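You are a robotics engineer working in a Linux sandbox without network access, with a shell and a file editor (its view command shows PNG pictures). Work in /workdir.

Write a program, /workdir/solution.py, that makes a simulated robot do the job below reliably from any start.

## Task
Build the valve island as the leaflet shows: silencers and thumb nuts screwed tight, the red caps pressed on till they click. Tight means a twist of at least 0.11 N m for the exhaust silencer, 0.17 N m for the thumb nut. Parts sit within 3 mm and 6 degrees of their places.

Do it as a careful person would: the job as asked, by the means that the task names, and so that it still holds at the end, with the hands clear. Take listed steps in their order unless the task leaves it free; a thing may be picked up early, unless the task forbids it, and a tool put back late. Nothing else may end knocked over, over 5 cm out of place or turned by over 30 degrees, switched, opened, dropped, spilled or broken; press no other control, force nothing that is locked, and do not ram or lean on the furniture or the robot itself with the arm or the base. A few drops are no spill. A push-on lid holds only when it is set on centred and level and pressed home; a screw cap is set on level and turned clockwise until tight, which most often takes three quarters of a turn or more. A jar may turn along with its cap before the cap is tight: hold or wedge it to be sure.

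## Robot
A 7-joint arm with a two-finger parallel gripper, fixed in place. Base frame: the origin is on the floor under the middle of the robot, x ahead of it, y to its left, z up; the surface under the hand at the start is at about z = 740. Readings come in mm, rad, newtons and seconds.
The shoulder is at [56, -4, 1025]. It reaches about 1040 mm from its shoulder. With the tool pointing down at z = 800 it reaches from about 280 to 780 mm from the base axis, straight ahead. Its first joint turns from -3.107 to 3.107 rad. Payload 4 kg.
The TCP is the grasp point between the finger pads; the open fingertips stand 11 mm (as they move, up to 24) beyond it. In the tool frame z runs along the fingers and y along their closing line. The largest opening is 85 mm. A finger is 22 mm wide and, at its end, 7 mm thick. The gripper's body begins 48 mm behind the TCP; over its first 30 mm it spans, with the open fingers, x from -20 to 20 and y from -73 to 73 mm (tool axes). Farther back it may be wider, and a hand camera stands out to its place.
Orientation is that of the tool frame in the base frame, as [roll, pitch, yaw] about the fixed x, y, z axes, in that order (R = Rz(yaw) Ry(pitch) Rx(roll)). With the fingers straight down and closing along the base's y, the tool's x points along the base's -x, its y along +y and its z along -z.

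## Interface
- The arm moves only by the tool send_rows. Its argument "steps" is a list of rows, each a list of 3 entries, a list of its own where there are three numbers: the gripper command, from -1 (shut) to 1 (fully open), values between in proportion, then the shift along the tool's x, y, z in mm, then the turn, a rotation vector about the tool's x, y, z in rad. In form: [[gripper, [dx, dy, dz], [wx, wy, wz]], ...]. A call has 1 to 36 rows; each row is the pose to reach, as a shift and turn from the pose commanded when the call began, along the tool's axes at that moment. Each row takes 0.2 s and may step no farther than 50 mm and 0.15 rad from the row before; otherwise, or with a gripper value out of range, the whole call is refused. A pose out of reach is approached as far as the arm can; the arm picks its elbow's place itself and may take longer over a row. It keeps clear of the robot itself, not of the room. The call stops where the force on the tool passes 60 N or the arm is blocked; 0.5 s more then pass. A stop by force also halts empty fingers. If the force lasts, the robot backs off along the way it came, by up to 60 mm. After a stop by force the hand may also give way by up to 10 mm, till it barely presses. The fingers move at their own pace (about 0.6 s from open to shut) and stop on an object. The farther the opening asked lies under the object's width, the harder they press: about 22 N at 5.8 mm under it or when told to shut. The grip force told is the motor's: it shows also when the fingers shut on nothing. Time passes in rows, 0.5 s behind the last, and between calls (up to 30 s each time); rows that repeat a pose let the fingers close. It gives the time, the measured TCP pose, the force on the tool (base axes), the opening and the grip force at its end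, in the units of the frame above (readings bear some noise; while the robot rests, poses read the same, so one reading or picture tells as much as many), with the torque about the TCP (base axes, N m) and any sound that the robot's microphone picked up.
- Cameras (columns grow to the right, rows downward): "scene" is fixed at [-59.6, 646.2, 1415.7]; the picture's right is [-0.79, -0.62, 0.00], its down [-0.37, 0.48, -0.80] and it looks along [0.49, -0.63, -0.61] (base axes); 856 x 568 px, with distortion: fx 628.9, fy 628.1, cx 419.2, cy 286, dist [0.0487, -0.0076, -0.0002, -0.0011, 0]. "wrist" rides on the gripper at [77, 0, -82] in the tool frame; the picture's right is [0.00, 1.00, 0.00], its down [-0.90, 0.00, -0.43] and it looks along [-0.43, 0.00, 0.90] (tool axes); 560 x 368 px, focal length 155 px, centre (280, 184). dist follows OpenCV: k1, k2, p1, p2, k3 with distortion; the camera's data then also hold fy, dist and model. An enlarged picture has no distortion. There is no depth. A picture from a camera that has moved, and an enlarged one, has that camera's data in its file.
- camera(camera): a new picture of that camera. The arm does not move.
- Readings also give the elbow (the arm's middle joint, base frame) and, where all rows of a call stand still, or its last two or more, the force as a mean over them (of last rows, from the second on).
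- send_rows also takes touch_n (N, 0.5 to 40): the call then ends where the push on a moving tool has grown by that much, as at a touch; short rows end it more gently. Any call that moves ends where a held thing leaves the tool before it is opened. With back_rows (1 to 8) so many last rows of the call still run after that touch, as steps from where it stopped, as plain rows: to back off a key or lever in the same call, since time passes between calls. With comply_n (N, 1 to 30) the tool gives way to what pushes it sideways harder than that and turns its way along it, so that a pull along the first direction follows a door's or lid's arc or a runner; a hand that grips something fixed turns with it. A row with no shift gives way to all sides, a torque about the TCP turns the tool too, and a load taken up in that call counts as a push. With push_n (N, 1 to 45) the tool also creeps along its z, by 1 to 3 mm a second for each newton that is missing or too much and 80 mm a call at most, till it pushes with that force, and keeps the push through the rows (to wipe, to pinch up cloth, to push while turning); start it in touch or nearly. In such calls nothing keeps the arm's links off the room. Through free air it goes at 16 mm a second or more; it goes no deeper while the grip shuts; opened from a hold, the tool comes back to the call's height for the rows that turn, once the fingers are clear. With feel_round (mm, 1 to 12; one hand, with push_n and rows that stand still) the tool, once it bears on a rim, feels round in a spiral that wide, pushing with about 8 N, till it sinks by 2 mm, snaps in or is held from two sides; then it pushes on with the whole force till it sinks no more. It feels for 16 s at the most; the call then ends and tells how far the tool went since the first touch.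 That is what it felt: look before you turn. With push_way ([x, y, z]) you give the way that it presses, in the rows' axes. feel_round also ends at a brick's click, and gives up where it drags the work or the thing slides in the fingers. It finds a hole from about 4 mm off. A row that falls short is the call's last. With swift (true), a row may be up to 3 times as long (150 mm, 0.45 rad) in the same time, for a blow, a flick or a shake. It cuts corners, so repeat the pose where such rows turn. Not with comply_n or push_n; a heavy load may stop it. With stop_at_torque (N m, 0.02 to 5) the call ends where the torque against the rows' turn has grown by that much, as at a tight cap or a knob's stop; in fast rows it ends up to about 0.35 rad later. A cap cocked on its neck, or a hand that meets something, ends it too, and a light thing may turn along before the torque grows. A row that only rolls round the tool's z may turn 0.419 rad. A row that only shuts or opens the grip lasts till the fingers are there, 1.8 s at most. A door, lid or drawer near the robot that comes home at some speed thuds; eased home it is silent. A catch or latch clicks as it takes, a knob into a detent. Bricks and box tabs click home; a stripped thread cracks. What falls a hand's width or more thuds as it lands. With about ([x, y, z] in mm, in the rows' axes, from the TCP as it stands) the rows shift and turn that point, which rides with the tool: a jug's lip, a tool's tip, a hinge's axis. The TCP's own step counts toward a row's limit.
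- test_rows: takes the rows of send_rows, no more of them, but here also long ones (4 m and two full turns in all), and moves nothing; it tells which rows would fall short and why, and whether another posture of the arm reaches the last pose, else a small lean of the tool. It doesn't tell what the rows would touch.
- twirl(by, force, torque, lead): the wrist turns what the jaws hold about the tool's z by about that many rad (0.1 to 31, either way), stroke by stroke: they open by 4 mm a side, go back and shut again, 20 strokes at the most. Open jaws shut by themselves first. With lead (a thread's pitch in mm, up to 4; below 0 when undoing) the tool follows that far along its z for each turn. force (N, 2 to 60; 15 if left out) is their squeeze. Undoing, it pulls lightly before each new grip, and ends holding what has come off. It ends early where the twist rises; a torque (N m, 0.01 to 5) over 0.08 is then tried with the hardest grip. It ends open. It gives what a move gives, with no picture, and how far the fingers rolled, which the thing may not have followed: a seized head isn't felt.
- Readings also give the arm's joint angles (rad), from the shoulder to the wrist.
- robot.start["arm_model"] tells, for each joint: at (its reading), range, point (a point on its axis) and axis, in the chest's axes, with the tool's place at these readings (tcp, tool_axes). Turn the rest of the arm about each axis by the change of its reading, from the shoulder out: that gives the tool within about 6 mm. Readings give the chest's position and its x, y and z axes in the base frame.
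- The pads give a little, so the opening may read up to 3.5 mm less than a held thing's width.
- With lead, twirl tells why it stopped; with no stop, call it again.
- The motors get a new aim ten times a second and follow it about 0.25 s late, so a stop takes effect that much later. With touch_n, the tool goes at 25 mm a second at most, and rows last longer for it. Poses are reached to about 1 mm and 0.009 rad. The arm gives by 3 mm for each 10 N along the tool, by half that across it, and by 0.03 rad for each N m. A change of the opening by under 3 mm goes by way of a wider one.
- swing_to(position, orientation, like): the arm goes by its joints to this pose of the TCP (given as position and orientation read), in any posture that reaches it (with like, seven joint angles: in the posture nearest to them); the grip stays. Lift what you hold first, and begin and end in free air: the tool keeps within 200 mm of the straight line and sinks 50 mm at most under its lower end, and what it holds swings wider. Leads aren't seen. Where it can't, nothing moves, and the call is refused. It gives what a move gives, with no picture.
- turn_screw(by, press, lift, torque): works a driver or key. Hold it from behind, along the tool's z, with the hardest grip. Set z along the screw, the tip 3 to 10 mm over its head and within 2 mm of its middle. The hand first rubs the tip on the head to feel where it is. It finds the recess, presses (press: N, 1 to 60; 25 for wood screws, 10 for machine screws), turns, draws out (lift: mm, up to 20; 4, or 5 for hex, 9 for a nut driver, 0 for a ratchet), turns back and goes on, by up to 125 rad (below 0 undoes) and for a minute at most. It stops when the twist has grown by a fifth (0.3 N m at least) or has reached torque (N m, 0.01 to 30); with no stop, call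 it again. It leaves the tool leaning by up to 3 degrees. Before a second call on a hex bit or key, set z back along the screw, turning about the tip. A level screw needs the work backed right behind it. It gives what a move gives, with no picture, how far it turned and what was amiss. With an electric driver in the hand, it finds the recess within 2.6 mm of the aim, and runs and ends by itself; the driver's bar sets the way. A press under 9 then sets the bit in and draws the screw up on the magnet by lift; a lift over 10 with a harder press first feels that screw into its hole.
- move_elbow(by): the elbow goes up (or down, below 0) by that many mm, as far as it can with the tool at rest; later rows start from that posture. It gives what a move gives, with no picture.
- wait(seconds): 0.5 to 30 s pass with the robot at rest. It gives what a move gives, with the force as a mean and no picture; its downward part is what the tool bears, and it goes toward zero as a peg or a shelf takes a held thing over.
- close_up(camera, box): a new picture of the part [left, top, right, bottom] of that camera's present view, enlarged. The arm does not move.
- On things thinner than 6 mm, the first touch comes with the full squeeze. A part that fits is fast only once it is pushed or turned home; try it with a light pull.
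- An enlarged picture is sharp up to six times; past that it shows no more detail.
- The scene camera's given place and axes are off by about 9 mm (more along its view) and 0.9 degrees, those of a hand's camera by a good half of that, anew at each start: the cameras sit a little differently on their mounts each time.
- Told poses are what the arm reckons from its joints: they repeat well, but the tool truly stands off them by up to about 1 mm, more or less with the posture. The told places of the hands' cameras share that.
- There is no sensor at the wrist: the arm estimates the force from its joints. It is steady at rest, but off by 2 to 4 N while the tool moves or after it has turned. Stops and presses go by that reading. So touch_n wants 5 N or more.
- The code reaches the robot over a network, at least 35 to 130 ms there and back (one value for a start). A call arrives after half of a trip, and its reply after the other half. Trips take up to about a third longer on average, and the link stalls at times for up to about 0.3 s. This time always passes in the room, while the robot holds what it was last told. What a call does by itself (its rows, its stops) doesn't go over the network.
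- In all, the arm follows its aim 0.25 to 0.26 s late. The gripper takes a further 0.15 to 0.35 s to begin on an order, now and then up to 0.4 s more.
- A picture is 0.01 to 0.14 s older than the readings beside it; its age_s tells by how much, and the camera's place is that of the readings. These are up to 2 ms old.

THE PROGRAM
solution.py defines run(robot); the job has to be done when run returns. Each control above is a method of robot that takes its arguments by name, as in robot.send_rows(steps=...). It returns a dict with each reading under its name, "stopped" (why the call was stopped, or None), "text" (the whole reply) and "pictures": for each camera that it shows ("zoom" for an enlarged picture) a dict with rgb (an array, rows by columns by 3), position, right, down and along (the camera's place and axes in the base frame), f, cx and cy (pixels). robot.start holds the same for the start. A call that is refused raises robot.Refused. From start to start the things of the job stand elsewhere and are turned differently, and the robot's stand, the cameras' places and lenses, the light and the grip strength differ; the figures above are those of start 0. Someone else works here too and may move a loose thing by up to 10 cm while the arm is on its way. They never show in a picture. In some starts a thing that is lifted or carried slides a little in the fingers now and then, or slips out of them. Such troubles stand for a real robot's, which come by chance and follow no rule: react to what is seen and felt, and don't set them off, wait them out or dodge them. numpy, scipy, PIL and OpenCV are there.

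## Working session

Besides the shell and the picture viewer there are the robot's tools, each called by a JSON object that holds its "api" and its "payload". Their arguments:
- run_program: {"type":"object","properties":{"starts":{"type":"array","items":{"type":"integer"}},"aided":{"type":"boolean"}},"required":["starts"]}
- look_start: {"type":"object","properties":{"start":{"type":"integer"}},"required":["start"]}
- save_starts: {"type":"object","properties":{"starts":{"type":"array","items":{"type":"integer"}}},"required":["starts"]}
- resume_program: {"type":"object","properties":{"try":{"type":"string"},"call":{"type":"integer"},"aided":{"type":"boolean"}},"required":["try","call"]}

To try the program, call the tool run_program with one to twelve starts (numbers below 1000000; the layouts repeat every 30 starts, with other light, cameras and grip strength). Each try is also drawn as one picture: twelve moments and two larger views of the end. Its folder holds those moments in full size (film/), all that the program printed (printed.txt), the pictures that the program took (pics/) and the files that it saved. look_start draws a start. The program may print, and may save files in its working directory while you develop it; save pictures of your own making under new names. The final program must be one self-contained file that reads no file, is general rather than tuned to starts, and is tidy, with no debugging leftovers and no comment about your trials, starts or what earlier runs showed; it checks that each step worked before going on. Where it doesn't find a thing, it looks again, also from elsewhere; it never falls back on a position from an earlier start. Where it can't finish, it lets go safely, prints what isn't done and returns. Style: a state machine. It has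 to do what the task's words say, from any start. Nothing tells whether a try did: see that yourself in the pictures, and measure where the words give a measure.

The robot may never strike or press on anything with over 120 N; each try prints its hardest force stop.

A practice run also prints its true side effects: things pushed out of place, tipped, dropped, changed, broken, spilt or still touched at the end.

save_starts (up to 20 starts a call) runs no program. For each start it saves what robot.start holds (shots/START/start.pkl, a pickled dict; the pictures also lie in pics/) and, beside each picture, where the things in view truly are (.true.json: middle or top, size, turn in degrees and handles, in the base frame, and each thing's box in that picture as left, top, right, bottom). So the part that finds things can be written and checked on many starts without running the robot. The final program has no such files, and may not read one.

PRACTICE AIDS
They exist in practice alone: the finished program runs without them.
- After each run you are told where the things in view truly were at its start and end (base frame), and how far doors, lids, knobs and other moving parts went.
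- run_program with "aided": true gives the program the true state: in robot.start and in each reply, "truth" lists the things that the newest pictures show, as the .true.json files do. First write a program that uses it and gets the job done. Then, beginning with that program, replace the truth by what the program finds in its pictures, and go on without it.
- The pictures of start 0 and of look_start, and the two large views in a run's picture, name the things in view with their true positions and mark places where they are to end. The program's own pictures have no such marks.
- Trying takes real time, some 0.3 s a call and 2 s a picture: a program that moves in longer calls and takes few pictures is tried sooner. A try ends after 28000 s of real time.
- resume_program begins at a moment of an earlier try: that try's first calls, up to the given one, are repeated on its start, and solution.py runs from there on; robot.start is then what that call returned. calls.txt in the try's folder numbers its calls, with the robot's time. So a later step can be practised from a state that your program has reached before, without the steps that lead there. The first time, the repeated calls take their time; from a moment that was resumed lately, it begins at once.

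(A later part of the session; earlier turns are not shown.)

```bash
cd /workdir; cat src/e_find.py src/f_bench.py
```

```text
# ---------------------------------------------------------------- finding things

GOOD_MARK, SURE_MARK = 0.62, 0.82


def pocket_pattern(yaw, step):
    """The manifold's dark pocket frames and rings in plan, and the area that they lie in."""
    cells = grid(*[np.arange(-100, 100.1, 0.5)] * 2) @ rot(yaw * Z)[:2, :2]
    x, y = cells[..., 0], abs(cells[..., 1])
    across = abs((x + 17.5) % 35 - 17.5)
    frames = (across < 14) & (y < 30) & ~((across < 10.5) & (y < 26.5))
    rings = (np.hypot(across, (y + 7) % 14 - 7) < 4.4) & (y < 21)
    every = slice(None, None, int(2 * step))
    pattern = blur(((frames | rings) & (abs(x) < 87.5)).astype(np.float32), 1.4 * step)
    area = ((abs(x) < 92) & (y < 34)).astype(np.float32)[every, every]
    pattern = (pattern[every, every] - pattern[every, every][area > 0].mean()) * area
    return pattern / np.sqrt(np.sum(pattern ** 2)), area


def spot_manifold(view, near, reach, yaws, step):
    """The best (mark, pose) of the pocket pattern about a point, up to a half turn."""
    span = np.arange(-reach - 100, reach + 100, step)
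    cells = grid(span, span) + near[:2]
    rgb, shown = view.plan(cells, near[2] + 2)
    grey = np.log(rgb[..., 1] + 10)
    grey = (blur(grey, 15 / step) - grey) * shown
    found = []
    for yaw in yaws:
        pattern, area = pocket_pattern(yaw, step)
        energy = np.maximum(cv2.matchTemplate(grey ** 2, area, cv2.TM_CCORR), 0)
        marks = cv2.matchTemplate(grey, pattern, cv2.TM_CCORR) / np.sqrt(energy + 12 / step ** 2)
        _, mark, _, (column, row) = cv2.minMaxLoc(marks)
        found.append((mark, shift(*cells[row, column] + 100, near[2]) @ turn(yaw * Z)))
    return max(found, key=lambda result: result[0])


def trace_rings(view, guess):
    """The manifold's rings as found in a close view, or None if not all of them are there."""
    yaws = heading(guess[:, 0]) + np.radians(np.arange(-6, 6.1, 1.5))
    for rise in (0, -8, 8, -16, 16):
        _, found = spot_manifold(view, guess[:3, 3] + rise * Z, 60, yaws, 1.0)
        for slip in (0, -35, 35, -70, 70):
            place = refine(RINGS, found @ shift(slip), [view], (3, 3, 8, 0.02, 0.02, 0.02),
                           reaches=(4, 3, 2, 1, 0.6))
            trace = Trace(RINGS, place, view).match(0.6)
            hits, rows = trace.found * (abs(trace.offsets) < 1.1), np.round(trace.local[:, 0] / 35)
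            if all(hits[rows == row].mean() > 0.6 for row in np.unique(rows)):
                return trace
    return None


def calibrate(traces):
    """The hand camera's true pose on its mount, the manifold's pose, and the worst misfit.

    The arm's own pose is a little off in each view, so each view may give a little."""
    def small(numbers):
        return pose(numbers[:3], rot(numbers[3:6] / 400))

    def manifold(numbers):
        return shift(*numbers[6:9]) @ first @ turn(numbers[9] / 400 * Z)

    def misses(numbers):
        rows = [numbers[:6] / 5, numbers[10:] / 0.4]
        for trace, error in zip(traces, numbers[10:].reshape(-1, 6)):
            view = copy(trace.view)
            view.pose = view.told @ small(numbers) @ small(error)
            rows.append(trace.found * trace.misses(manifold(numbers), view) / 0.4)
        return np.concatenate(rows)

    first = pose(traces[0].place[:3, 3], rot(heading(traces[0].place[:, 0]) * Z))
    numbers = least_squares(misses, np.zeros(10 + 6 * len(traces))).x
    return small(numbers), manifold(numbers), abs(numbers[10:]).max()


def colour_cast(view):
    """The tint of what is grey in a view."""
    pixels = view.rgb.reshape(-1, 3) + 1
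    grey = pixels[np.ptp(pixels, axis=1) < 0.3 * pixels.max(axis=1)]
    return np.median(grey / grey.mean(axis=1, keepdims=True), axis=0)


def facing_front(place, views):
    """The manifold's pose or its half turn, whichever has the ports and studs where seen."""
    marks = Kind("ports and studs", None, loose=False, shape=Shape(
        *[spot(6, 0, at) for at in PORTS], *MANIFOLD.shape.solids[-2:]))
    return max((place, place @ turn(np.pi * Z)),
               key=lambda guess: sum(np.prod(judge(marks, guess, view)) for view in views))


BLOB_SIZES = {"red": 5, "bronze": 7, "dark": 7, "green": 11, "orange": 11, "bright": 11, "blue": 9,
              "grey": 16}


def blobs(view, middle, reach, sizes, step=2.0):
    """The (colour, point) of each blob of about its colour's size on a level plane."""
    span = np.arange(-reach, reach, step)
    cells = grid(span, span) + middle[:2]
    rgb, shown = view.plan(cells, middle[2])
    if not shown.any():
        return []
    value = np.where(shown, rgb.max(axis=2), np.median(rgb.max(axis=2)[shown]))
    ground = cv2.medianBlur(np.clip(value, 1, 255).astype(np.uint8), 45)
    found = []
    for colour, size in sizes.items():
        layer = (colour_map(rgb, colour, ground) * shown).astype(np.float32)
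        layer = cv2.morphologyEx(layer, cv2.MORPH_OPEN, np.ones((4, 4)))
        response = blur(layer, size / step) - blur(layer, 3 * size / step)
        peaks = (response > 0.16) & (response == cv2.dilate(response, np.ones((11, 11))))
        found += [(response[row, column] + (colour == "blue") - (colour == "grey"), colour,
                   np.r_[cells[row, column], middle[2]]) for row, column in np.argwhere(peaks)]
    return [blob[1:] for blob in sorted(found, key=lambda blob: -blob[0])]


def marked(kind, place, views):
    """The mark over several views; it is less for a thing that none of them shows well."""
    places = [place] if len(views) == 1 else [
        refine(kind.shape, place, [view], (0.4, 0.4, 0.4, 0, 0, 0), reaches=(1.5, 0.8))
        for view in views]
    marks, shares = np.array([judge(kind, *pair) for pair in zip(places, views)]).T
    enough = 0.6 if kind.loose else 0.3
    return marks @ shares / max(shares.sum(), 1e-6) * min(shares.max() / enough, 1)


def settle(kind, place, views, reaches=(3, 2, 1.3, 0.8)):
    """Fits a thing that lies on a level surface."""
    size = max(kind.shape.radius / 60, 1)
    spin = 0 if kind.round and abs(place[2, 2]) > 0.99 else 0.2
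    place = refine(kind.shape, place, views, (3 * size, 3 * size, 0, 0, 0, spin),
                   reaches=size * np.array(reaches))
    return Thing(kind, place, marked(kind, place, views))


def identify(views, point, kinds, floors):
    """The thing that best explains a blob of the first view, or None."""
    found = []
    for kind in kinds:
        patch = Patch(views[0], point, kind.shape.radius, max(0.8 * kind.shape.radius, 14))
        tops = []
        for rest, floor in product(kind.rests, floors):
            height = apply(rest, kind.shape.middle)[2]
            if height < 60:
                x, y, _ = views[0].on_level(point, floor + height)
                tops += patch.search(kind, [shift(x, y, floor) @ turn(yaw * Z) @ rest
                                            for yaw in kind.yaws(rest)])[:2]
        tops.sort(key=lambda top: -top[0])
        found += [settle(kind, place, views) for mark, place in tops[:6]
                  if mark > max(0.75 * tops[0][0], 0.45)]
    return max(found, key=lambda thing: thing.mark + 0.05 * thing.upright, default=None)


def find_large(kind, views, points, yaws, floor):
    """A large thing near one of the points, or None. Its picture changes as it is shifted."""
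    found = []
    for view, point in product(views, points):
        place = shift(*point[:2], floor) @ turn(np.median(yaws) * Z)
        for slide in (130, 50):
            middle = apply(place, kind.shape.middle)
            if not view.shows(apply(place, kind.shape.points)).mean() > 0.3:
                break
            turned = [pose((*middle[:2], floor), rot(yaw * Z)) @ shift(*-kind.shape.middle[:2])
                      for yaw in yaws]
            _, place = Patch(view, middle, kind.shape.radius, slide).search(kind, turned)[0]
        else:
            found.append(settle(kind, place, views, (4, 2.5, 1.5, 0.8, 0.5)))
    best = max(found, key=lambda thing: thing.mark, default=None)
    return best if best and best.mark > 0.4 else None


def find_in_hand(kind, expected, view):
    """The pose of a held part, which may have slid or turned between the pads, or None."""
    axes = view.tool[:3, :3]
    place = refine(kind.shape, expected, [view], (0.6, 0.3, 0.6, 0, 0.01, 0), axes)
    mark = judge(kind, place, view)[0]
    if mark > 0.75:
        return place
    frame = pose(apply(expected, kind.shape.middle), axes)
    tries = [nudge(expected, frame, np.array([x, 0, z, 0, angle, 0]))
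             for x, z, angle in product((-5, 0, 5), (-4, 0, 4, 8), (-0.4, -0.2, 0, 0.2, 0.4))]
    fits = [refine(kind.shape, guess, [view], (3, 0.3, 3, 0, 0.15, 0), axes) for guess in tries]
    other = max(fits, key=lambda fit: judge(kind, fit, view)[0])
    if judge(kind, other, view)[0] > max(mark + 0.08, GOOD_MARK):
        return other
    return place if mark > 0.5 else None


def find_seated(thing, views):
    """A part on its seat as the views show it; it may stand higher or lower than thought."""
    spin = 0 if thing.kind.round else 0.02
    fits = [refine(thing.shape, shift(z=rise) @ thing.place, views, (0.4, 0.4, 3, 0.02, 0.02, spin))
            for rise in (0, -3, 3, 7)]
    return max((Thing(thing.kind, fit, marked(thing.kind, fit, views)) for fit in fits),
               key=lambda seen: seen.mark)


# ---------------------------------------------------------------- the bench

WORK_AREA = np.array([(-610, -235), (590, 440)])  # searched, about the manifold


class Bench:
    """What is known to be on the bench."""

    def __init__(self, frame):
        self.frame = frame  # on the manifold, with y away from the robot
        self.manifold = Thing(MANIFOLD, frame)
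        self.scenery, self.fitted, self.loose = [], [], []

    @property
    def level(self):
        return self.frame[2, 3] - MANIFOLD_HEIGHT

    def things(self, but=None):
        return [thing for thing in (self.manifold, *self.scenery, *self.fitted, *self.loose)
                if thing is not but]

    def parts(self, kind):
        return [thing for thing in self.loose if thing.kind is kind]

    def at(self, x, y, z=0.0):
        """A point given along and across the manifold, and above the bench."""
        return apply(self.frame, (x, y, z - MANIFOLD_HEIGHT))

    def covers(self, point, margin=0):
        local = apply(inverse(self.frame), point)[:2]
        return np.all(local > WORK_AREA[0] - margin) and np.all(local < WORK_AREA[1] + margin)

    def floor(self, point):
        """The height of the bench or of the tray's floor under a point."""
        return self.level + TRAY_FLOOR * any(
            thing.kind is TRAY and np.all(abs(apply(inverse(thing.place), point)[:2]) < (117, 142))
            for thing in self.scenery)

    def screens(self, but=None):
        """The things whose outlines are known well enough to tell what they hide."""
        return [thing for thing in self.things(but) if thing.kind not in (TRAY, *STRAYS.values())]

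    def screened(self, views, point, but=None):
        """The views that show a point, each behind the things that may hide it."""
        near = [thing for thing in self.screens(but)
                if norm(thing.middle - point) < thing.shape.radius + 150]
        return [view.behind(near) for view in views if view.shows(point[None])[0]]

    def find_scenery(self, views):
        """Finds the tray, the bin and the leaflet; True if all are known."""
        yaws = heading(self.frame[:, 0]) + np.radians(np.arange(-24, 25, 4))
        for kind in (TRAY, BIN, LEAFLET):
            if not any(thing.kind is kind for thing in self.scenery):
                if kind is LEAFLET:
                    points = [self.at(x, y) for x in (-180, 0, 180) for y in (200, 300)]
                else:
                    points = [point for view in views for _, point in blobs(
                        view, self.at(0, 100, 10), 800, {kind.colour: 50}, step=12.0)[:2]
                        if self.covers(point)]
                looks = TRAY_OUTLINE if kind is TRAY else kind
                thing = find_large(looks, views, points, yaws, self.level)
                self.scenery += [Thing(kind, thing.place, thing.mark)] if thing else []
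        return len(self.scenery) == 3

    def update(self, view, middle, reach):
        """Checks the loose things about a point against a view, and adds new ones."""
        for thing in list(self.loose):
            if (norm(thing.middle[:2] - middle[:2]) < reach and thing.kind is not REST
                    and thing in self.loose):
                self.check(thing, [view])
        self.discover(view, middle, reach)

    def discover(self, view, middle, reach):
        """Adds the things that a view shows about a point."""
        plane = np.r_[middle[:2], self.level + TRAY_FLOOR + 1]
        for colour, point in blobs(view.behind(self.screens()), plane, reach, BLOB_SIZES):
            if self.covers(point, 30) and view.behind(self.screens()).shows(point[None])[0]:
                self.explain(colour, point, view)

    def check(self, thing, views, afresh=False):
        """Follows a thing that a view shows well; asks again what it is, if that is in doubt."""
        views = self.screened(views, thing.middle, but=thing)
        if not views or views[0].shows(apply(thing.place, thing.shape.points[::5])).mean() < 0.7:
            return
        seen = thing if thing.kind in STRAYS.values() else settle(thing.kind, thing.place, views)
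        if afresh or seen.mark < SURE_MARK:
            other = self.identify(thing.kind.colour, thing.middle, views)
            seen = other if other and other.mark > seen.mark + 0.03 else seen
        self.loose.remove(thing)
        if seen.mark > GOOD_MARK and seen.kind is thing.kind:
            thing.place, thing.mark = seen.place, seen.mark
            self.add(thing)
        elif seen.mark > GOOD_MARK:
            self.add(seen)

    def identify(self, colour, point, views):
        floors = [self.floor(point)] + [self.level + BAR_REST] * (colour == BAR.colour)
        return identify(views, point, [kind for kind in (*PARTS, HOLDER) if kind.colour == colour],
                        floors)

    def explain(self, colour, point, view):
        """Adds the thing that a blob is, if it is one."""
        views, floor = self.screened([view], point), self.floor(point)
        thing = self.identify(colour, point, views) if views else None
        if thing and thing.mark > GOOD_MARK:
            self.add(thing)
        elif colour in STRAYS and (colour != BAR.colour or floor == self.level):
            x, y, _ = view.on_level(point, floor + 12)
            self.add(Thing(STRAYS[colour], shift(x, y, floor), 0.0))

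    def add(self, thing):
        """Notes a thing, unless a surer one takes up the same room."""
        clashes = [other for other in self.things() if other.kind not in (REST, TRAY, LEAFLET, BIN)
                   and gap_between(thing.shape, thing.place, other.shape, other.place) < -2]
        if self.covers(thing.middle) and all(
                other in self.loose and other.mark < thing.mark for other in clashes):
            self.loose = [other for other in self.loose if other not in clashes] + [thing]
            if thing.kind is BAR and thing.place[2, 3] > self.level + BAR_REST - 3:
                self.loose = [other for other in self.loose if other.kind is not REST and (
                    other is thing or gap_between(REST.shape, shift(z=-BAR_REST) @ thing.place,
                                                  other.shape, other.place) > -3)]
                self.loose.append(Thing(REST, shift(z=-BAR_REST) @ thing.place))

    def clearances(self, shape, place, but=None):
        """How far a shape at a pose stays from each thing that is near it."""
        middle = apply(place, shape.middle)
        low = shape.heights(place)[0]
        return np.array([gap_between(shape, place, thing.shape, thing.place)
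                         for thing in self.things(but)
                         if norm(thing.middle - middle) < thing.shape.radius + shape.radius + 30
                         and thing.shape.heights(thing.place)[1] > low - 30] + [30.0])


def gap_between(first, first_place, second, second_place):
    """The gap between two shapes, up to 30 mm; below 0 if they overlap."""
    gap, relative = 30.0, inverse(first_place) @ second_place
    for shape, other, change in ((first, second, relative), (second, first, inverse(relative))):
        points = apply(change, other.points)
        points = points[np.all(abs(points - shape.middle) < shape.half + gap, axis=1)]
        gap = min(gap, shape.distance(points).min()) if len(points) else gap
    return gap
```

```bash
cd /workdir; cat src/g_plan.py; cat tmp/dev.py tmp/lib.py tmp/ed.py tmp/data.py
```

```text
# ---------------------------------------------------------------- grasps

# Where the pads take a part: the height on its axis and how far the fingertips go past it.
BOX_BITES = [(17, 7), (14, 3), (10, 0)]
BITES = {SILENCER: [(15, 2.5), (13, 0.5)], NUT: [(13, 4), (11.5, 0.5)], COIL: [(16, 4), (12, 0.5)],
         CAP: [(9, 3), (9, 1.3), (6.5, -0.5)], BAR: [(4, 2), (5, 0)],
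         GREEN: BOX_BITES, ORANGE: BOX_BITES, BLOCK: BOX_BITES}
TILTS = np.radians([0, 15, -15, 25, -25, 35, -35, 45, -45, 55, -55, 62, -62])
LEAST_GAP = 1.2
RELEASE = 8.0


class Grasp:
    """A way to hold a part, and the pose to which it is then taken."""

    def __init__(self, part, axis, approach, bite):
        height, depth = bite
        self.part, self.width = part, np.ptp(part.shape.corners @ axis)
        tips = height * Z + depth * approach
        self.hold = pose(tips - fingertip(self.width) * approach,
                         np.c_[np.cross(axis, approach), axis, approach])
        self.opening = self.goal = None
        self.final = False

    @property
    def tool(self):
        return self.part.place @ self.hold


def closing_axes(part):
    """The lines, in a part's frame, along which the pads can lie flat against it."""
    up = part.place[2, :3]
    if not part.kind.round:
        axes = [axis for axis in (Y, X, Z) if abs(axis @ up) < 0.5
                and np.ptp(part.shape.corners @ axis) < 60]
    elif abs(up[2]) > 0.95:
        axes = [rot(angle * Z) @ X for angle in np.arange(12) * np.pi / 12]
    else:
        axes = [unit(np.cross(Z, up))] + [Z] * (abs(up[2]) < 0.3)
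    return [sign * axis for axis in axes for sign in (1, -1)]


class Planner:
    """Chooses grasps, set-down places and ways that keep the hand off everything."""

    def __init__(self, arm, bench):
        self.arm, self.bench = arm, bench

    def crowding(self, tool, gaps, part=None):
        """A cost for the hand being near things at these openings; infinite if it touches."""
        cost = 0.0
        for gap in gaps:
            hand = hand_shape(round(gap))
            room = self.bench.clearances(hand, tool, but=part)
            if min(room.min(), hand.heights(tool)[0] - self.bench.level) < LEAST_GAP:
                return np.inf
            cost = max(cost, np.sum(ramp(room, 7, 0) ** 2))
        return cost

    def pick_cost(self, grasp):
        """A cost for taking a part so; it also sets how wide the fingers come."""
        tool, part = grasp.tool, grasp.part
        if not self.arm.reaches(tool) or not self.arm.reaches(tool @ shift(z=-60)):
            return np.inf
        costs = {}
        for spare, extra in ((13, 0.0), (7, 0.25)):
            opening = grasp.width + spare
            if gap_between(hand_shape(round(opening)), tool, part.shape, part.place) > LEAST_GAP:
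                costs[opening] = extra + self.crowding(tool, (opening, grasp.width), part)
                if costs[opening] < 0.25:
                    break
        grasp.opening = min(costs, key=costs.get, default=None)
        return costs.get(grasp.opening, np.inf)

    def turning(self, tool):
        """A small cost for turning the hand from where it is, and far round."""
        return (0.08 * abs(self.arm.spin(tool) - self.arm.spin(self.arm.aim))
                + 0.06 * abs(self.arm.spin(tool)))

    def seat_for(self, grasp, seat):
        """The cheapest (cost, pose) of a held part on its seat; round ones may be turned."""
        kind = grasp.part.kind
        turns = [turn(k * np.pi / 12 * Z) for k in range(24)] if kind.round else [
            twin for twin in kind.twins if twin[2, 2] > 0]
        options = []
        for goal in (seat @ change for change in turns):
            tool = goal @ grasp.hold
            if self.arm.reaches(tool):
                options.append((0.1 * abs(self.arm.spin(tool)), goal))
        best = (np.inf, None)
        for cost, goal in sorted(options, key=lambda option: option[0]):
            if cost < best[0]:
                cost += self.crowding(goal @ grasp.hold, (grasp.width + RELEASE,), grasp.part)
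                best = min(best, (cost, goal), key=lambda option: option[0])
        return best

    def direct(self, part, seat):
        """A grasp from straight above that can take a standing part to its seat, or None."""
        if not part.upright:
            return None
        grasps = [(0.3 * k, Grasp(part, axis, -Z, bite))
                  for k, bite in enumerate(BITES[part.kind][:1 + (part.kind is CAP)])
                  for axis in closing_axes(part) if part.kind.round or abs(axis[1]) > 0.9]
        best = (np.inf, None)
        for cost, grasp in sorted(((cost + self.turning(grasp.tool), grasp)
                                   for cost, grasp in grasps), key=lambda option: option[0]):
            if cost < best[0]:
                cost += self.pick_cost(grasp)
            if cost < best[0]:
                _, grasp.goal = self.seat_for(grasp, seat)
                grasp.final = True
                best = best if grasp.goal is None else (cost, grasp)
        return best[1]

    def free_spots(self, part):
        """Points of open bench within easy reach, the handiest first."""
        spots = [self.bench.at(x, y) for x in range(-200, 440, 30)
                 for y in (-160, -125, -90, 90, 125, 160)]
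        spots = [spot for spot in spots if 300 < norm(self.arm.outward(spot)) < 630]
        room = np.min([thing.shape.distance(apply(inverse(thing.place), np.add(spots, 5 * Z)))
                       for thing in self.bench.things(but=part)], axis=0)
        ways = norm(np.subtract(spots, part.middle)) + norm(np.subtract(spots, self.bench.at(0, 0)))
        return [spots[k] for k in np.argsort(ways - 8 * np.minimum(room, 70)) if room[k] > 40]

    def ways_to_lie(self, grasp):
        """The (cost, orientation) in which a held part can be set down, best upright."""
        part, axis = grasp.part, grasp.hold[:3, 1]
        ups = [(rest @ twin)[2, :3] for rest in part.kind.rests for twin in part.kind.twins]
        if part.kind.round:
            level = unit(np.cross(Z, axis)) if abs(axis[2]) < 0.5 else unit(part.place[2, :3] * (1, 1, 0))
            ups = [up[2] * Z + sign * norm(up[:2]) * level for up in ups for sign in (1, -1)]
        for up in ups:
            lying = Thing(part.kind, turn(bend(up, Z)))
            standing = lying.place[2, 2]
            if abs(up @ axis) < 0.1 and standing > min(part.place[2, 2], 0.9) - 0.1:
                place = pose(rotation=part.place[:3, :3] @ rot(bend(up, part.place[2, :3])))
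                tilt = np.arccos(np.clip(-(place @ grasp.hold)[2, 2], -1, 1))
                same = standing < part.place[2, 2] + 0.2
                if tilt < 1.15:
                    yield tilt + (0 if lying.upright else 2.5 + 2 * same), place

    def set_down_for(self, grasp, orientation, spots):
        """The cheapest (cost, pose) on the bench for a held part in an orientation."""
        shape = grasp.part.shape
        base = pose(-apply(orientation, shape.middle) * (1, 1, 0)
                    - shape.heights(orientation)[0] * Z) @ orientation
        fall = max(LEAST_GAP + 0.5 - hand_shape(round(grasp.width)).heights(base @ grasp.hold)[0], 0)
        if fall > (0.5 if grasp.part.kind in (SILENCER, NUT) else 5):
            return np.inf, None
        for spot in spots[:12]:
            goals = [pose(spot + fall * Z, rot(k * np.pi / 8 * Z)) @ base for k in range(16)]
            for goal in sorted(goals, key=lambda goal: abs(self.arm.spin(goal @ grasp.hold))):
                tool = goal @ grasp.hold
                if (self.arm.reaches(tool) and self.arm.reaches(tool @ shift(z=-80))
                        and self.free(grasp, goal, 15)):
                    return 0.1 * fall, goal
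        return np.inf, None

    def free(self, grasp, goal, room):
        """Whether a part and the hand that sets it down have room at a goal."""
        hand = hand_shape(round(grasp.width + 14))
        return (self.bench.clearances(grasp.part.shape, goal, but=grasp.part).min() > room and
                self.bench.clearances(hand, goal @ grasp.hold, but=grasp.part).min() > room / 2)

    def lay_down(self, grasp, spots):
        """The cheapest (cost, pose) on the bench for a part as it is held."""
        for cost, lie in sorted(self.ways_to_lie(grasp), key=lambda option: option[0]):
            extra, goal = self.set_down_for(grasp, lie, spots)
            if goal is not None:
                return cost + extra, goal
        return np.inf, None

    def restage(self, part):
        """A grasp that sets a part down in the open, upright if it can be, or None."""
        options, spots = [], self.free_spots(part)
        for axis, tilt, (k, bite) in product(closing_axes(part), TILTS,
                                             enumerate(BITES[part.kind])):
            down = -part.place[2, :3]
            approach = rot(tilt * axis) @ unit(down - axis * (down @ axis))
            if abs(axis[2]) > 0.9:
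                bite = (part.shape.middle[2], bite[1])
            grasp = Grasp(part, axis, approach, bite)
            if self.arm.reaches(grasp.tool):
                options += [(abs(tilt) + 0.15 * k + self.turning(grasp.tool) + cost, grasp, lie)
                            for cost, lie in self.ways_to_lie(grasp)]
        best, picks = (np.inf, None), {}
        for cost, grasp, lie in sorted(options, key=lambda option: option[0]):
            if cost < best[0]:
                if grasp not in picks:
                    picks[grasp] = self.pick_cost(grasp)
                cost += picks[grasp]
            if cost < best[0]:
                extra, goal = self.set_down_for(grasp, lie, spots)
                if cost + extra < best[0]:
                    best, grasp.goal = (cost + extra, grasp), goal
        return best[1]

    # ways

    def sight(self, eye, point, yaw):
        """A tool pose with the camera as near as it can be to eye, and point in its picture."""
        level = pointing_down((0, 0, 0), yaw)
        inward = -unit(self.arm.outward(point))
        for rise, pull in product((0, 40, 100, 200), (0, 20, -20, 40, -40, -80, *range(60, 520, 20))):
            place = eye + rise * Z + pull * inward
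            tool = turn(bend(level[:3, :3] @ unit(Z - 0.2 * X), unit(point - place))) @ level
            tool[:3, 3] = place - tool[:3, :3] @ CAMERA_MOUNT[:3, 3]
            if self.arm.reaches(tool) and self.room(tool, FULL_GAP, None) > 20:
                return tool
        raise Trouble("no place to look from")

    def above(self, point, height, yaw=None):
        """A tool pose that looks down on a point."""
        yaw = heading(self.arm.outward(point)) if yaw is None else yaw
        return self.sight(point + height * (Z + 0.2 * rot(yaw * Z)[:, 0]), point, yaw)

    def bodies(self, tool, gap, held):
        yield hand_shape(round(gap)), tool
        if held:
            yield held.part.shape, tool @ inverse(held.hold)

    def room(self, tool, gap, held):
        return min(self.bench.clearances(*body).min() for body in self.bodies(tool, gap, held))

    def raised(self, tool, gap, held, height, backwards):
        """The tool lifted, straight up or along its own axis, till all is above a height."""
        lowest = min(shape.heights(place)[0] for shape, place in self.bodies(tool, gap, held))
        way = -tool[:3, 2] if backwards else Z
        return pose(way / way[2] * max(self.bench.level + height - lowest, 0)) @ tool

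    def way(self, target, held):
        """Poses that lead up, over all things, and down to a target."""
        arm, gap = self.arm, held.width if held else max(self.arm.gap, self.arm.opening)
        for height, backwards in product((80, 112, 150, 210, 290), (True, False)):
            up, over = (self.raised(tool, gap, held, height, backwards)
                        for tool in (arm.aim, target))
            across = arm.swing(up, over, finer=3)
            lift = arm.line(arm.aim, up, 10)
            start = self.room(arm.aim, gap, held)
            if (all(self.room(tool, gap, held) > 9 for tool in across)
                    and all(self.room(tool, gap, held) > min(start, 3) - 0.5 for tool in lift)):
                rise = arm.line(arm.aim, up, 25) + [up] if len(lift) > 1 else []
                sink = [over] + arm.line(over, target, 25) if over[2, 3] > target[2, 3] + 1 else []
                return rise + arm.swing(up if rise else arm.aim, over if sink else target) + sink
        raise Trouble("no free way")




# ---- dev wrapper
import pickle as _pk, time as _time, traceback as _tb, builtins as _bi
_LOG=[]; _T=open('trace.txt','w',buffering=1); _N=[0]; _J=[None]
def _w(*a): _bi.print(*a,file=_T)
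def print(*a):
    _w('PRINT',*a)
    if not str(a[0]).startswith('Done'): _bi.print(_N[0],*a)
def _r(v,n=1): return np.round(np.asarray(v,float),n).tolist()
class _Robot:
    def __init__(s,r): s.r=r; s.start=r.start; s.Refused=r.Refused; _LOG.append(('start',{},s.strip(r.start)))
    def strip(s,rep):
        rep=dict(rep); rep['pictures']={k:{a:b for a,b in p.items() if a!='rgb'} for k,p in (rep.get('pictures') or {}).items()}; return rep
    def __getattr__(s,name):
        def call(**k):
            try: rep=getattr(s.r,name)(**k)
            except s.Refused as e:
                _LOG.append((name,k,str(e))); _w('   REFUSED',name,e); raise
            _N[0]+=1; _LOG.append((name,k,s.strip(rep)))
            o={a:(round(b,2) if isinstance(b,float) else b) for a,b in k.items() if a not in('steps','camera')}
            if name in('camera','close_up'): _w('   #%d'%_N[0],name,k.get('box','')); return rep
            J=_J[0]; p=np.array(rep['position'])
            if J and J.bench: p=apply(inverse(J.bench.frame),p+J.arm.bias)
            _w('   #%d t%.0f'%(_N[0],rep['clock']),name[:5],len(k.get('steps',[])),o or '',_r(p),'gap',rep['finger_gap'],'F',_r(rep.get('mean force') or rep['contact_force']),'j3 %.2f j7 %.2f'%(rep['joint angles'][2],rep['joint angles'][6]),
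               *['%s: %s'%(a,str(rep[a])[:70]) for a in('stopped','heard','fingers rolled','the tool went since the first touch') if rep.get(a)])
            return rep
        return call
def _loc(P): return inverse(_J[0].bench.frame)@P
def _th(t): return '%s%s %.2f %s'%(t.kind.name,'' if t.upright else '(L)',t.mark,_r(_loc(t.place)[:3,3],0))
def _wrap(obj,name,before=None,after=None):
    f=getattr(obj,name) if obj else globals()[name]
    def g(*a,**k):
        if before: before(*a,**k)
        out=f(*a,**k)
        if after: after(out,*a,**k)
        return out
    g.__name__=name
    setattr(obj,name,g) if obj else globals().__setitem__(name,g)
def _state(n):
    def b(J): _w('%s [%s] cpu %.0f'%(n,J.seat.name if J.seat else '',_time.process_time()), _th(J.part) if J.part and n in('inspect','decide','pick') else '')
    return b
for _n in 'locate calibrate survey search inspect decide pick set_down unload carry insert screw_on snap_on leave run_down tighten press audit recover finish'.split():
    if hasattr(Job,_n): _wrap(Job,_n,_state(_n))
_wrap(Job,'survey',after=lambda o,J:_w('  BENCH',_r(J.bench.frame[:3,3]),'; '.join(_th(t) for t in J.bench.scenery+sorted(J.bench.loose,key=lambda t:t.kind.name))))
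_wrap(None,'calibrate',after=lambda o,tr:_w('  CAL',len(tr),_r(o[0][:3,3]),_r(rotvec(o[0]),3),'misfit %.2f'%o[2]))
_wrap(Job,'decide',after=lambda o,J:_w('  GRASP final',J.grasp.final,'open %.0f'%J.grasp.opening,'tilt %.0f'%np.degrees(np.arccos(min(1,-J.grasp.tool[2,2]))),'goal',_r(_loc(J.grasp.goal)[:3,3],0),'up %.1f'%J.grasp.goal[2,2]))
_wrap(Job,'gauge',after=lambda o,J,v:_w('  GAUGE',J.held.part.kind.name,_r(o[0],2),'%.3f'%o[1],'mark %.2f'%judge(J.held.part.kind,v.tool@inverse(J.held.hold),v)[0]))
_wrap(Job,'sight_seat',after=lambda o,J,v,g:_w('  SEAT',J.seat.kind.name,_r((inverse(J.place_of(J.seat))@o)[:2,3],2)))
_wrap(Job,'height',after=lambda o,J:_w('  HEIGHT',J.seat.kind.name,'%.1f'%o,'off',_r((_loc(J.in_hand().place)-_loc(J.held.goal))[:2,3],2)))
_wrap(None,'find_seated',after=lambda o,t,v:_w('  SEATED',t.kind.name,len(v),'%.2f'%o.mark,_r((inverse(_J[0].place_of(_J[0].seat))@o.place)[:3,3],2),'tilt %.1f'%np.degrees(np.arccos(min(1,o.place[2,2])))))
def run(robot):
    try:
        _J[0]=Job(_Robot(robot)); _J[0].run()
    except Exception:
        _w(_tb.format_exc()); _bi.print(_tb.format_exc()[-500:])
    finally:
        _pk.dump(_LOG,open('log.pkl','wb')); _bi.print('calls',_N[0],'clock',_LOG[-1][2]['clock'] if isinstance(_LOG[-1][2],dict) else '')
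import glob
exec(''.join(open(f).read() for f in sorted(glob.glob('src/[a-z]_*.py'))))
exec(open('tmp/data.py').read())
import time
def draw(view,things,up=1,gamma=.75,im=None,col=(0,255,255),shown=True):
    if im is None: im=cv2.resize((255*np.clip(view.rgb/255,0,1)**gamma).astype(np.uint8),None,fx=up,fy=up,interpolation=cv2.INTER_CUBIC)
    for sh,pl in things:
        t=Trace(sh,pl,view); ok=view.shows(t.points) if shown else np.ones(len(t.points),bool)
        d=t.steps@pl[:3,:3].T*.3
        for a,b in zip(view.project((t.points-d)[ok]),view.project((t.points+d)[ok])):
            if abs(a).max()<3000 and abs(b).max()<3000: cv2.line(im,tuple((((a+.5)*up-.5)*16).astype(int).tolist()),tuple((((b+.5)*up-.5)*16).astype(int).tolist()),col,1,cv2.LINE_AA,4)
    return im
class Run:
    def __init__(s,name):
        s.dir='runs/'+name; s.log=pickle.load(open(s.dir+'/log.pkl','rb')); s.calls=[c for c in s.log if isinstance(c[2],dict)]
        s.C,s.tint=np.eye(4),np.ones(3)
    def picture(s,n):
        rep=s.calls[n][2]; k='zoom' if 'zoom' in rep['pictures'] else 'wrist'; p=dict(rep['pictures'][k])
        p['rgb']=cv2.imread(sorted(glob.glob(s.dir+'/pics/*.png'),key=lambda f:int(f.split('/')[-1].split('_')[0]))[2+s.pics().index(n)])[...,::-1].copy(); return p
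    def view(s,n): return View(s.picture(n),s.C,s.tint,next(c[2]['finger_gap'] for c in s.calls[n::-1] if 'finger_gap' in c[2]))
    def pics(s): return [n for n,c in enumerate(s.calls) if c[0] in('camera','close_up')]
def calibrated(name):
    R=Run(name); P=R.pics()
    m,M=spot_manifold(R.view(P[0]),np.array([400,0,771.]),800,np.radians(np.arange(0,180,4)),2.5)
    if M[:2,1]@M[:2,3]<0: M=M@turn(np.pi*Z)
    V=[R.view(n) for n in P[1:6]]
    R.C,R.M,_=calibrate([t for t in (trace_rings(v,M) for v in V) if t]); R.tint=colour_cast(V[0]); return R
def sub(f,a,b):
    f='/workdir/src/'+{'a':'a_base','b':'b_shapes','c':'c_view','d':'d_arm','e':'e_find','f':'f_bench','g':'g_plan','h':'h_job'}[f]+'.py'
    s=open(f).read(); assert s.count(a)==1,(f,a,s.count(a)); open(f,'w').write(s.replace(a,b))
import pickle,glob,json,numpy as np,cv2
np.set_printoptions(precision=2,suppress=True,linewidth=200)
def load(s): return pickle.load(open((glob.glob(f'runs/010_start{s}/log.pkl')+glob.glob(f'runs/009_start{s}/log.pkl'))[0],'rb'))
def truth(s): return json.load(open(glob.glob(f'shots/{s}/pics/*wrist*.true.json')[0]))['things']
def save(ims,f='tmp/a.png',cols=3):
    h=max(i.shape[0] for i in ims);w=max(i.shape[1] for i in ims); M=np.zeros((h*((len(ims)+cols-1)//cols),w*cols,3),np.uint8)
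    for k,i in enumerate(ims):
        if i.ndim==2: i=np.dstack([i]*3)
        M[k//cols*h:k//cols*h+i.shape[0],k%cols*w:k%cols*w+i.shape[1]]=np.clip(i,0,255)
    cv2.imwrite(f,M[...,::-1])
```

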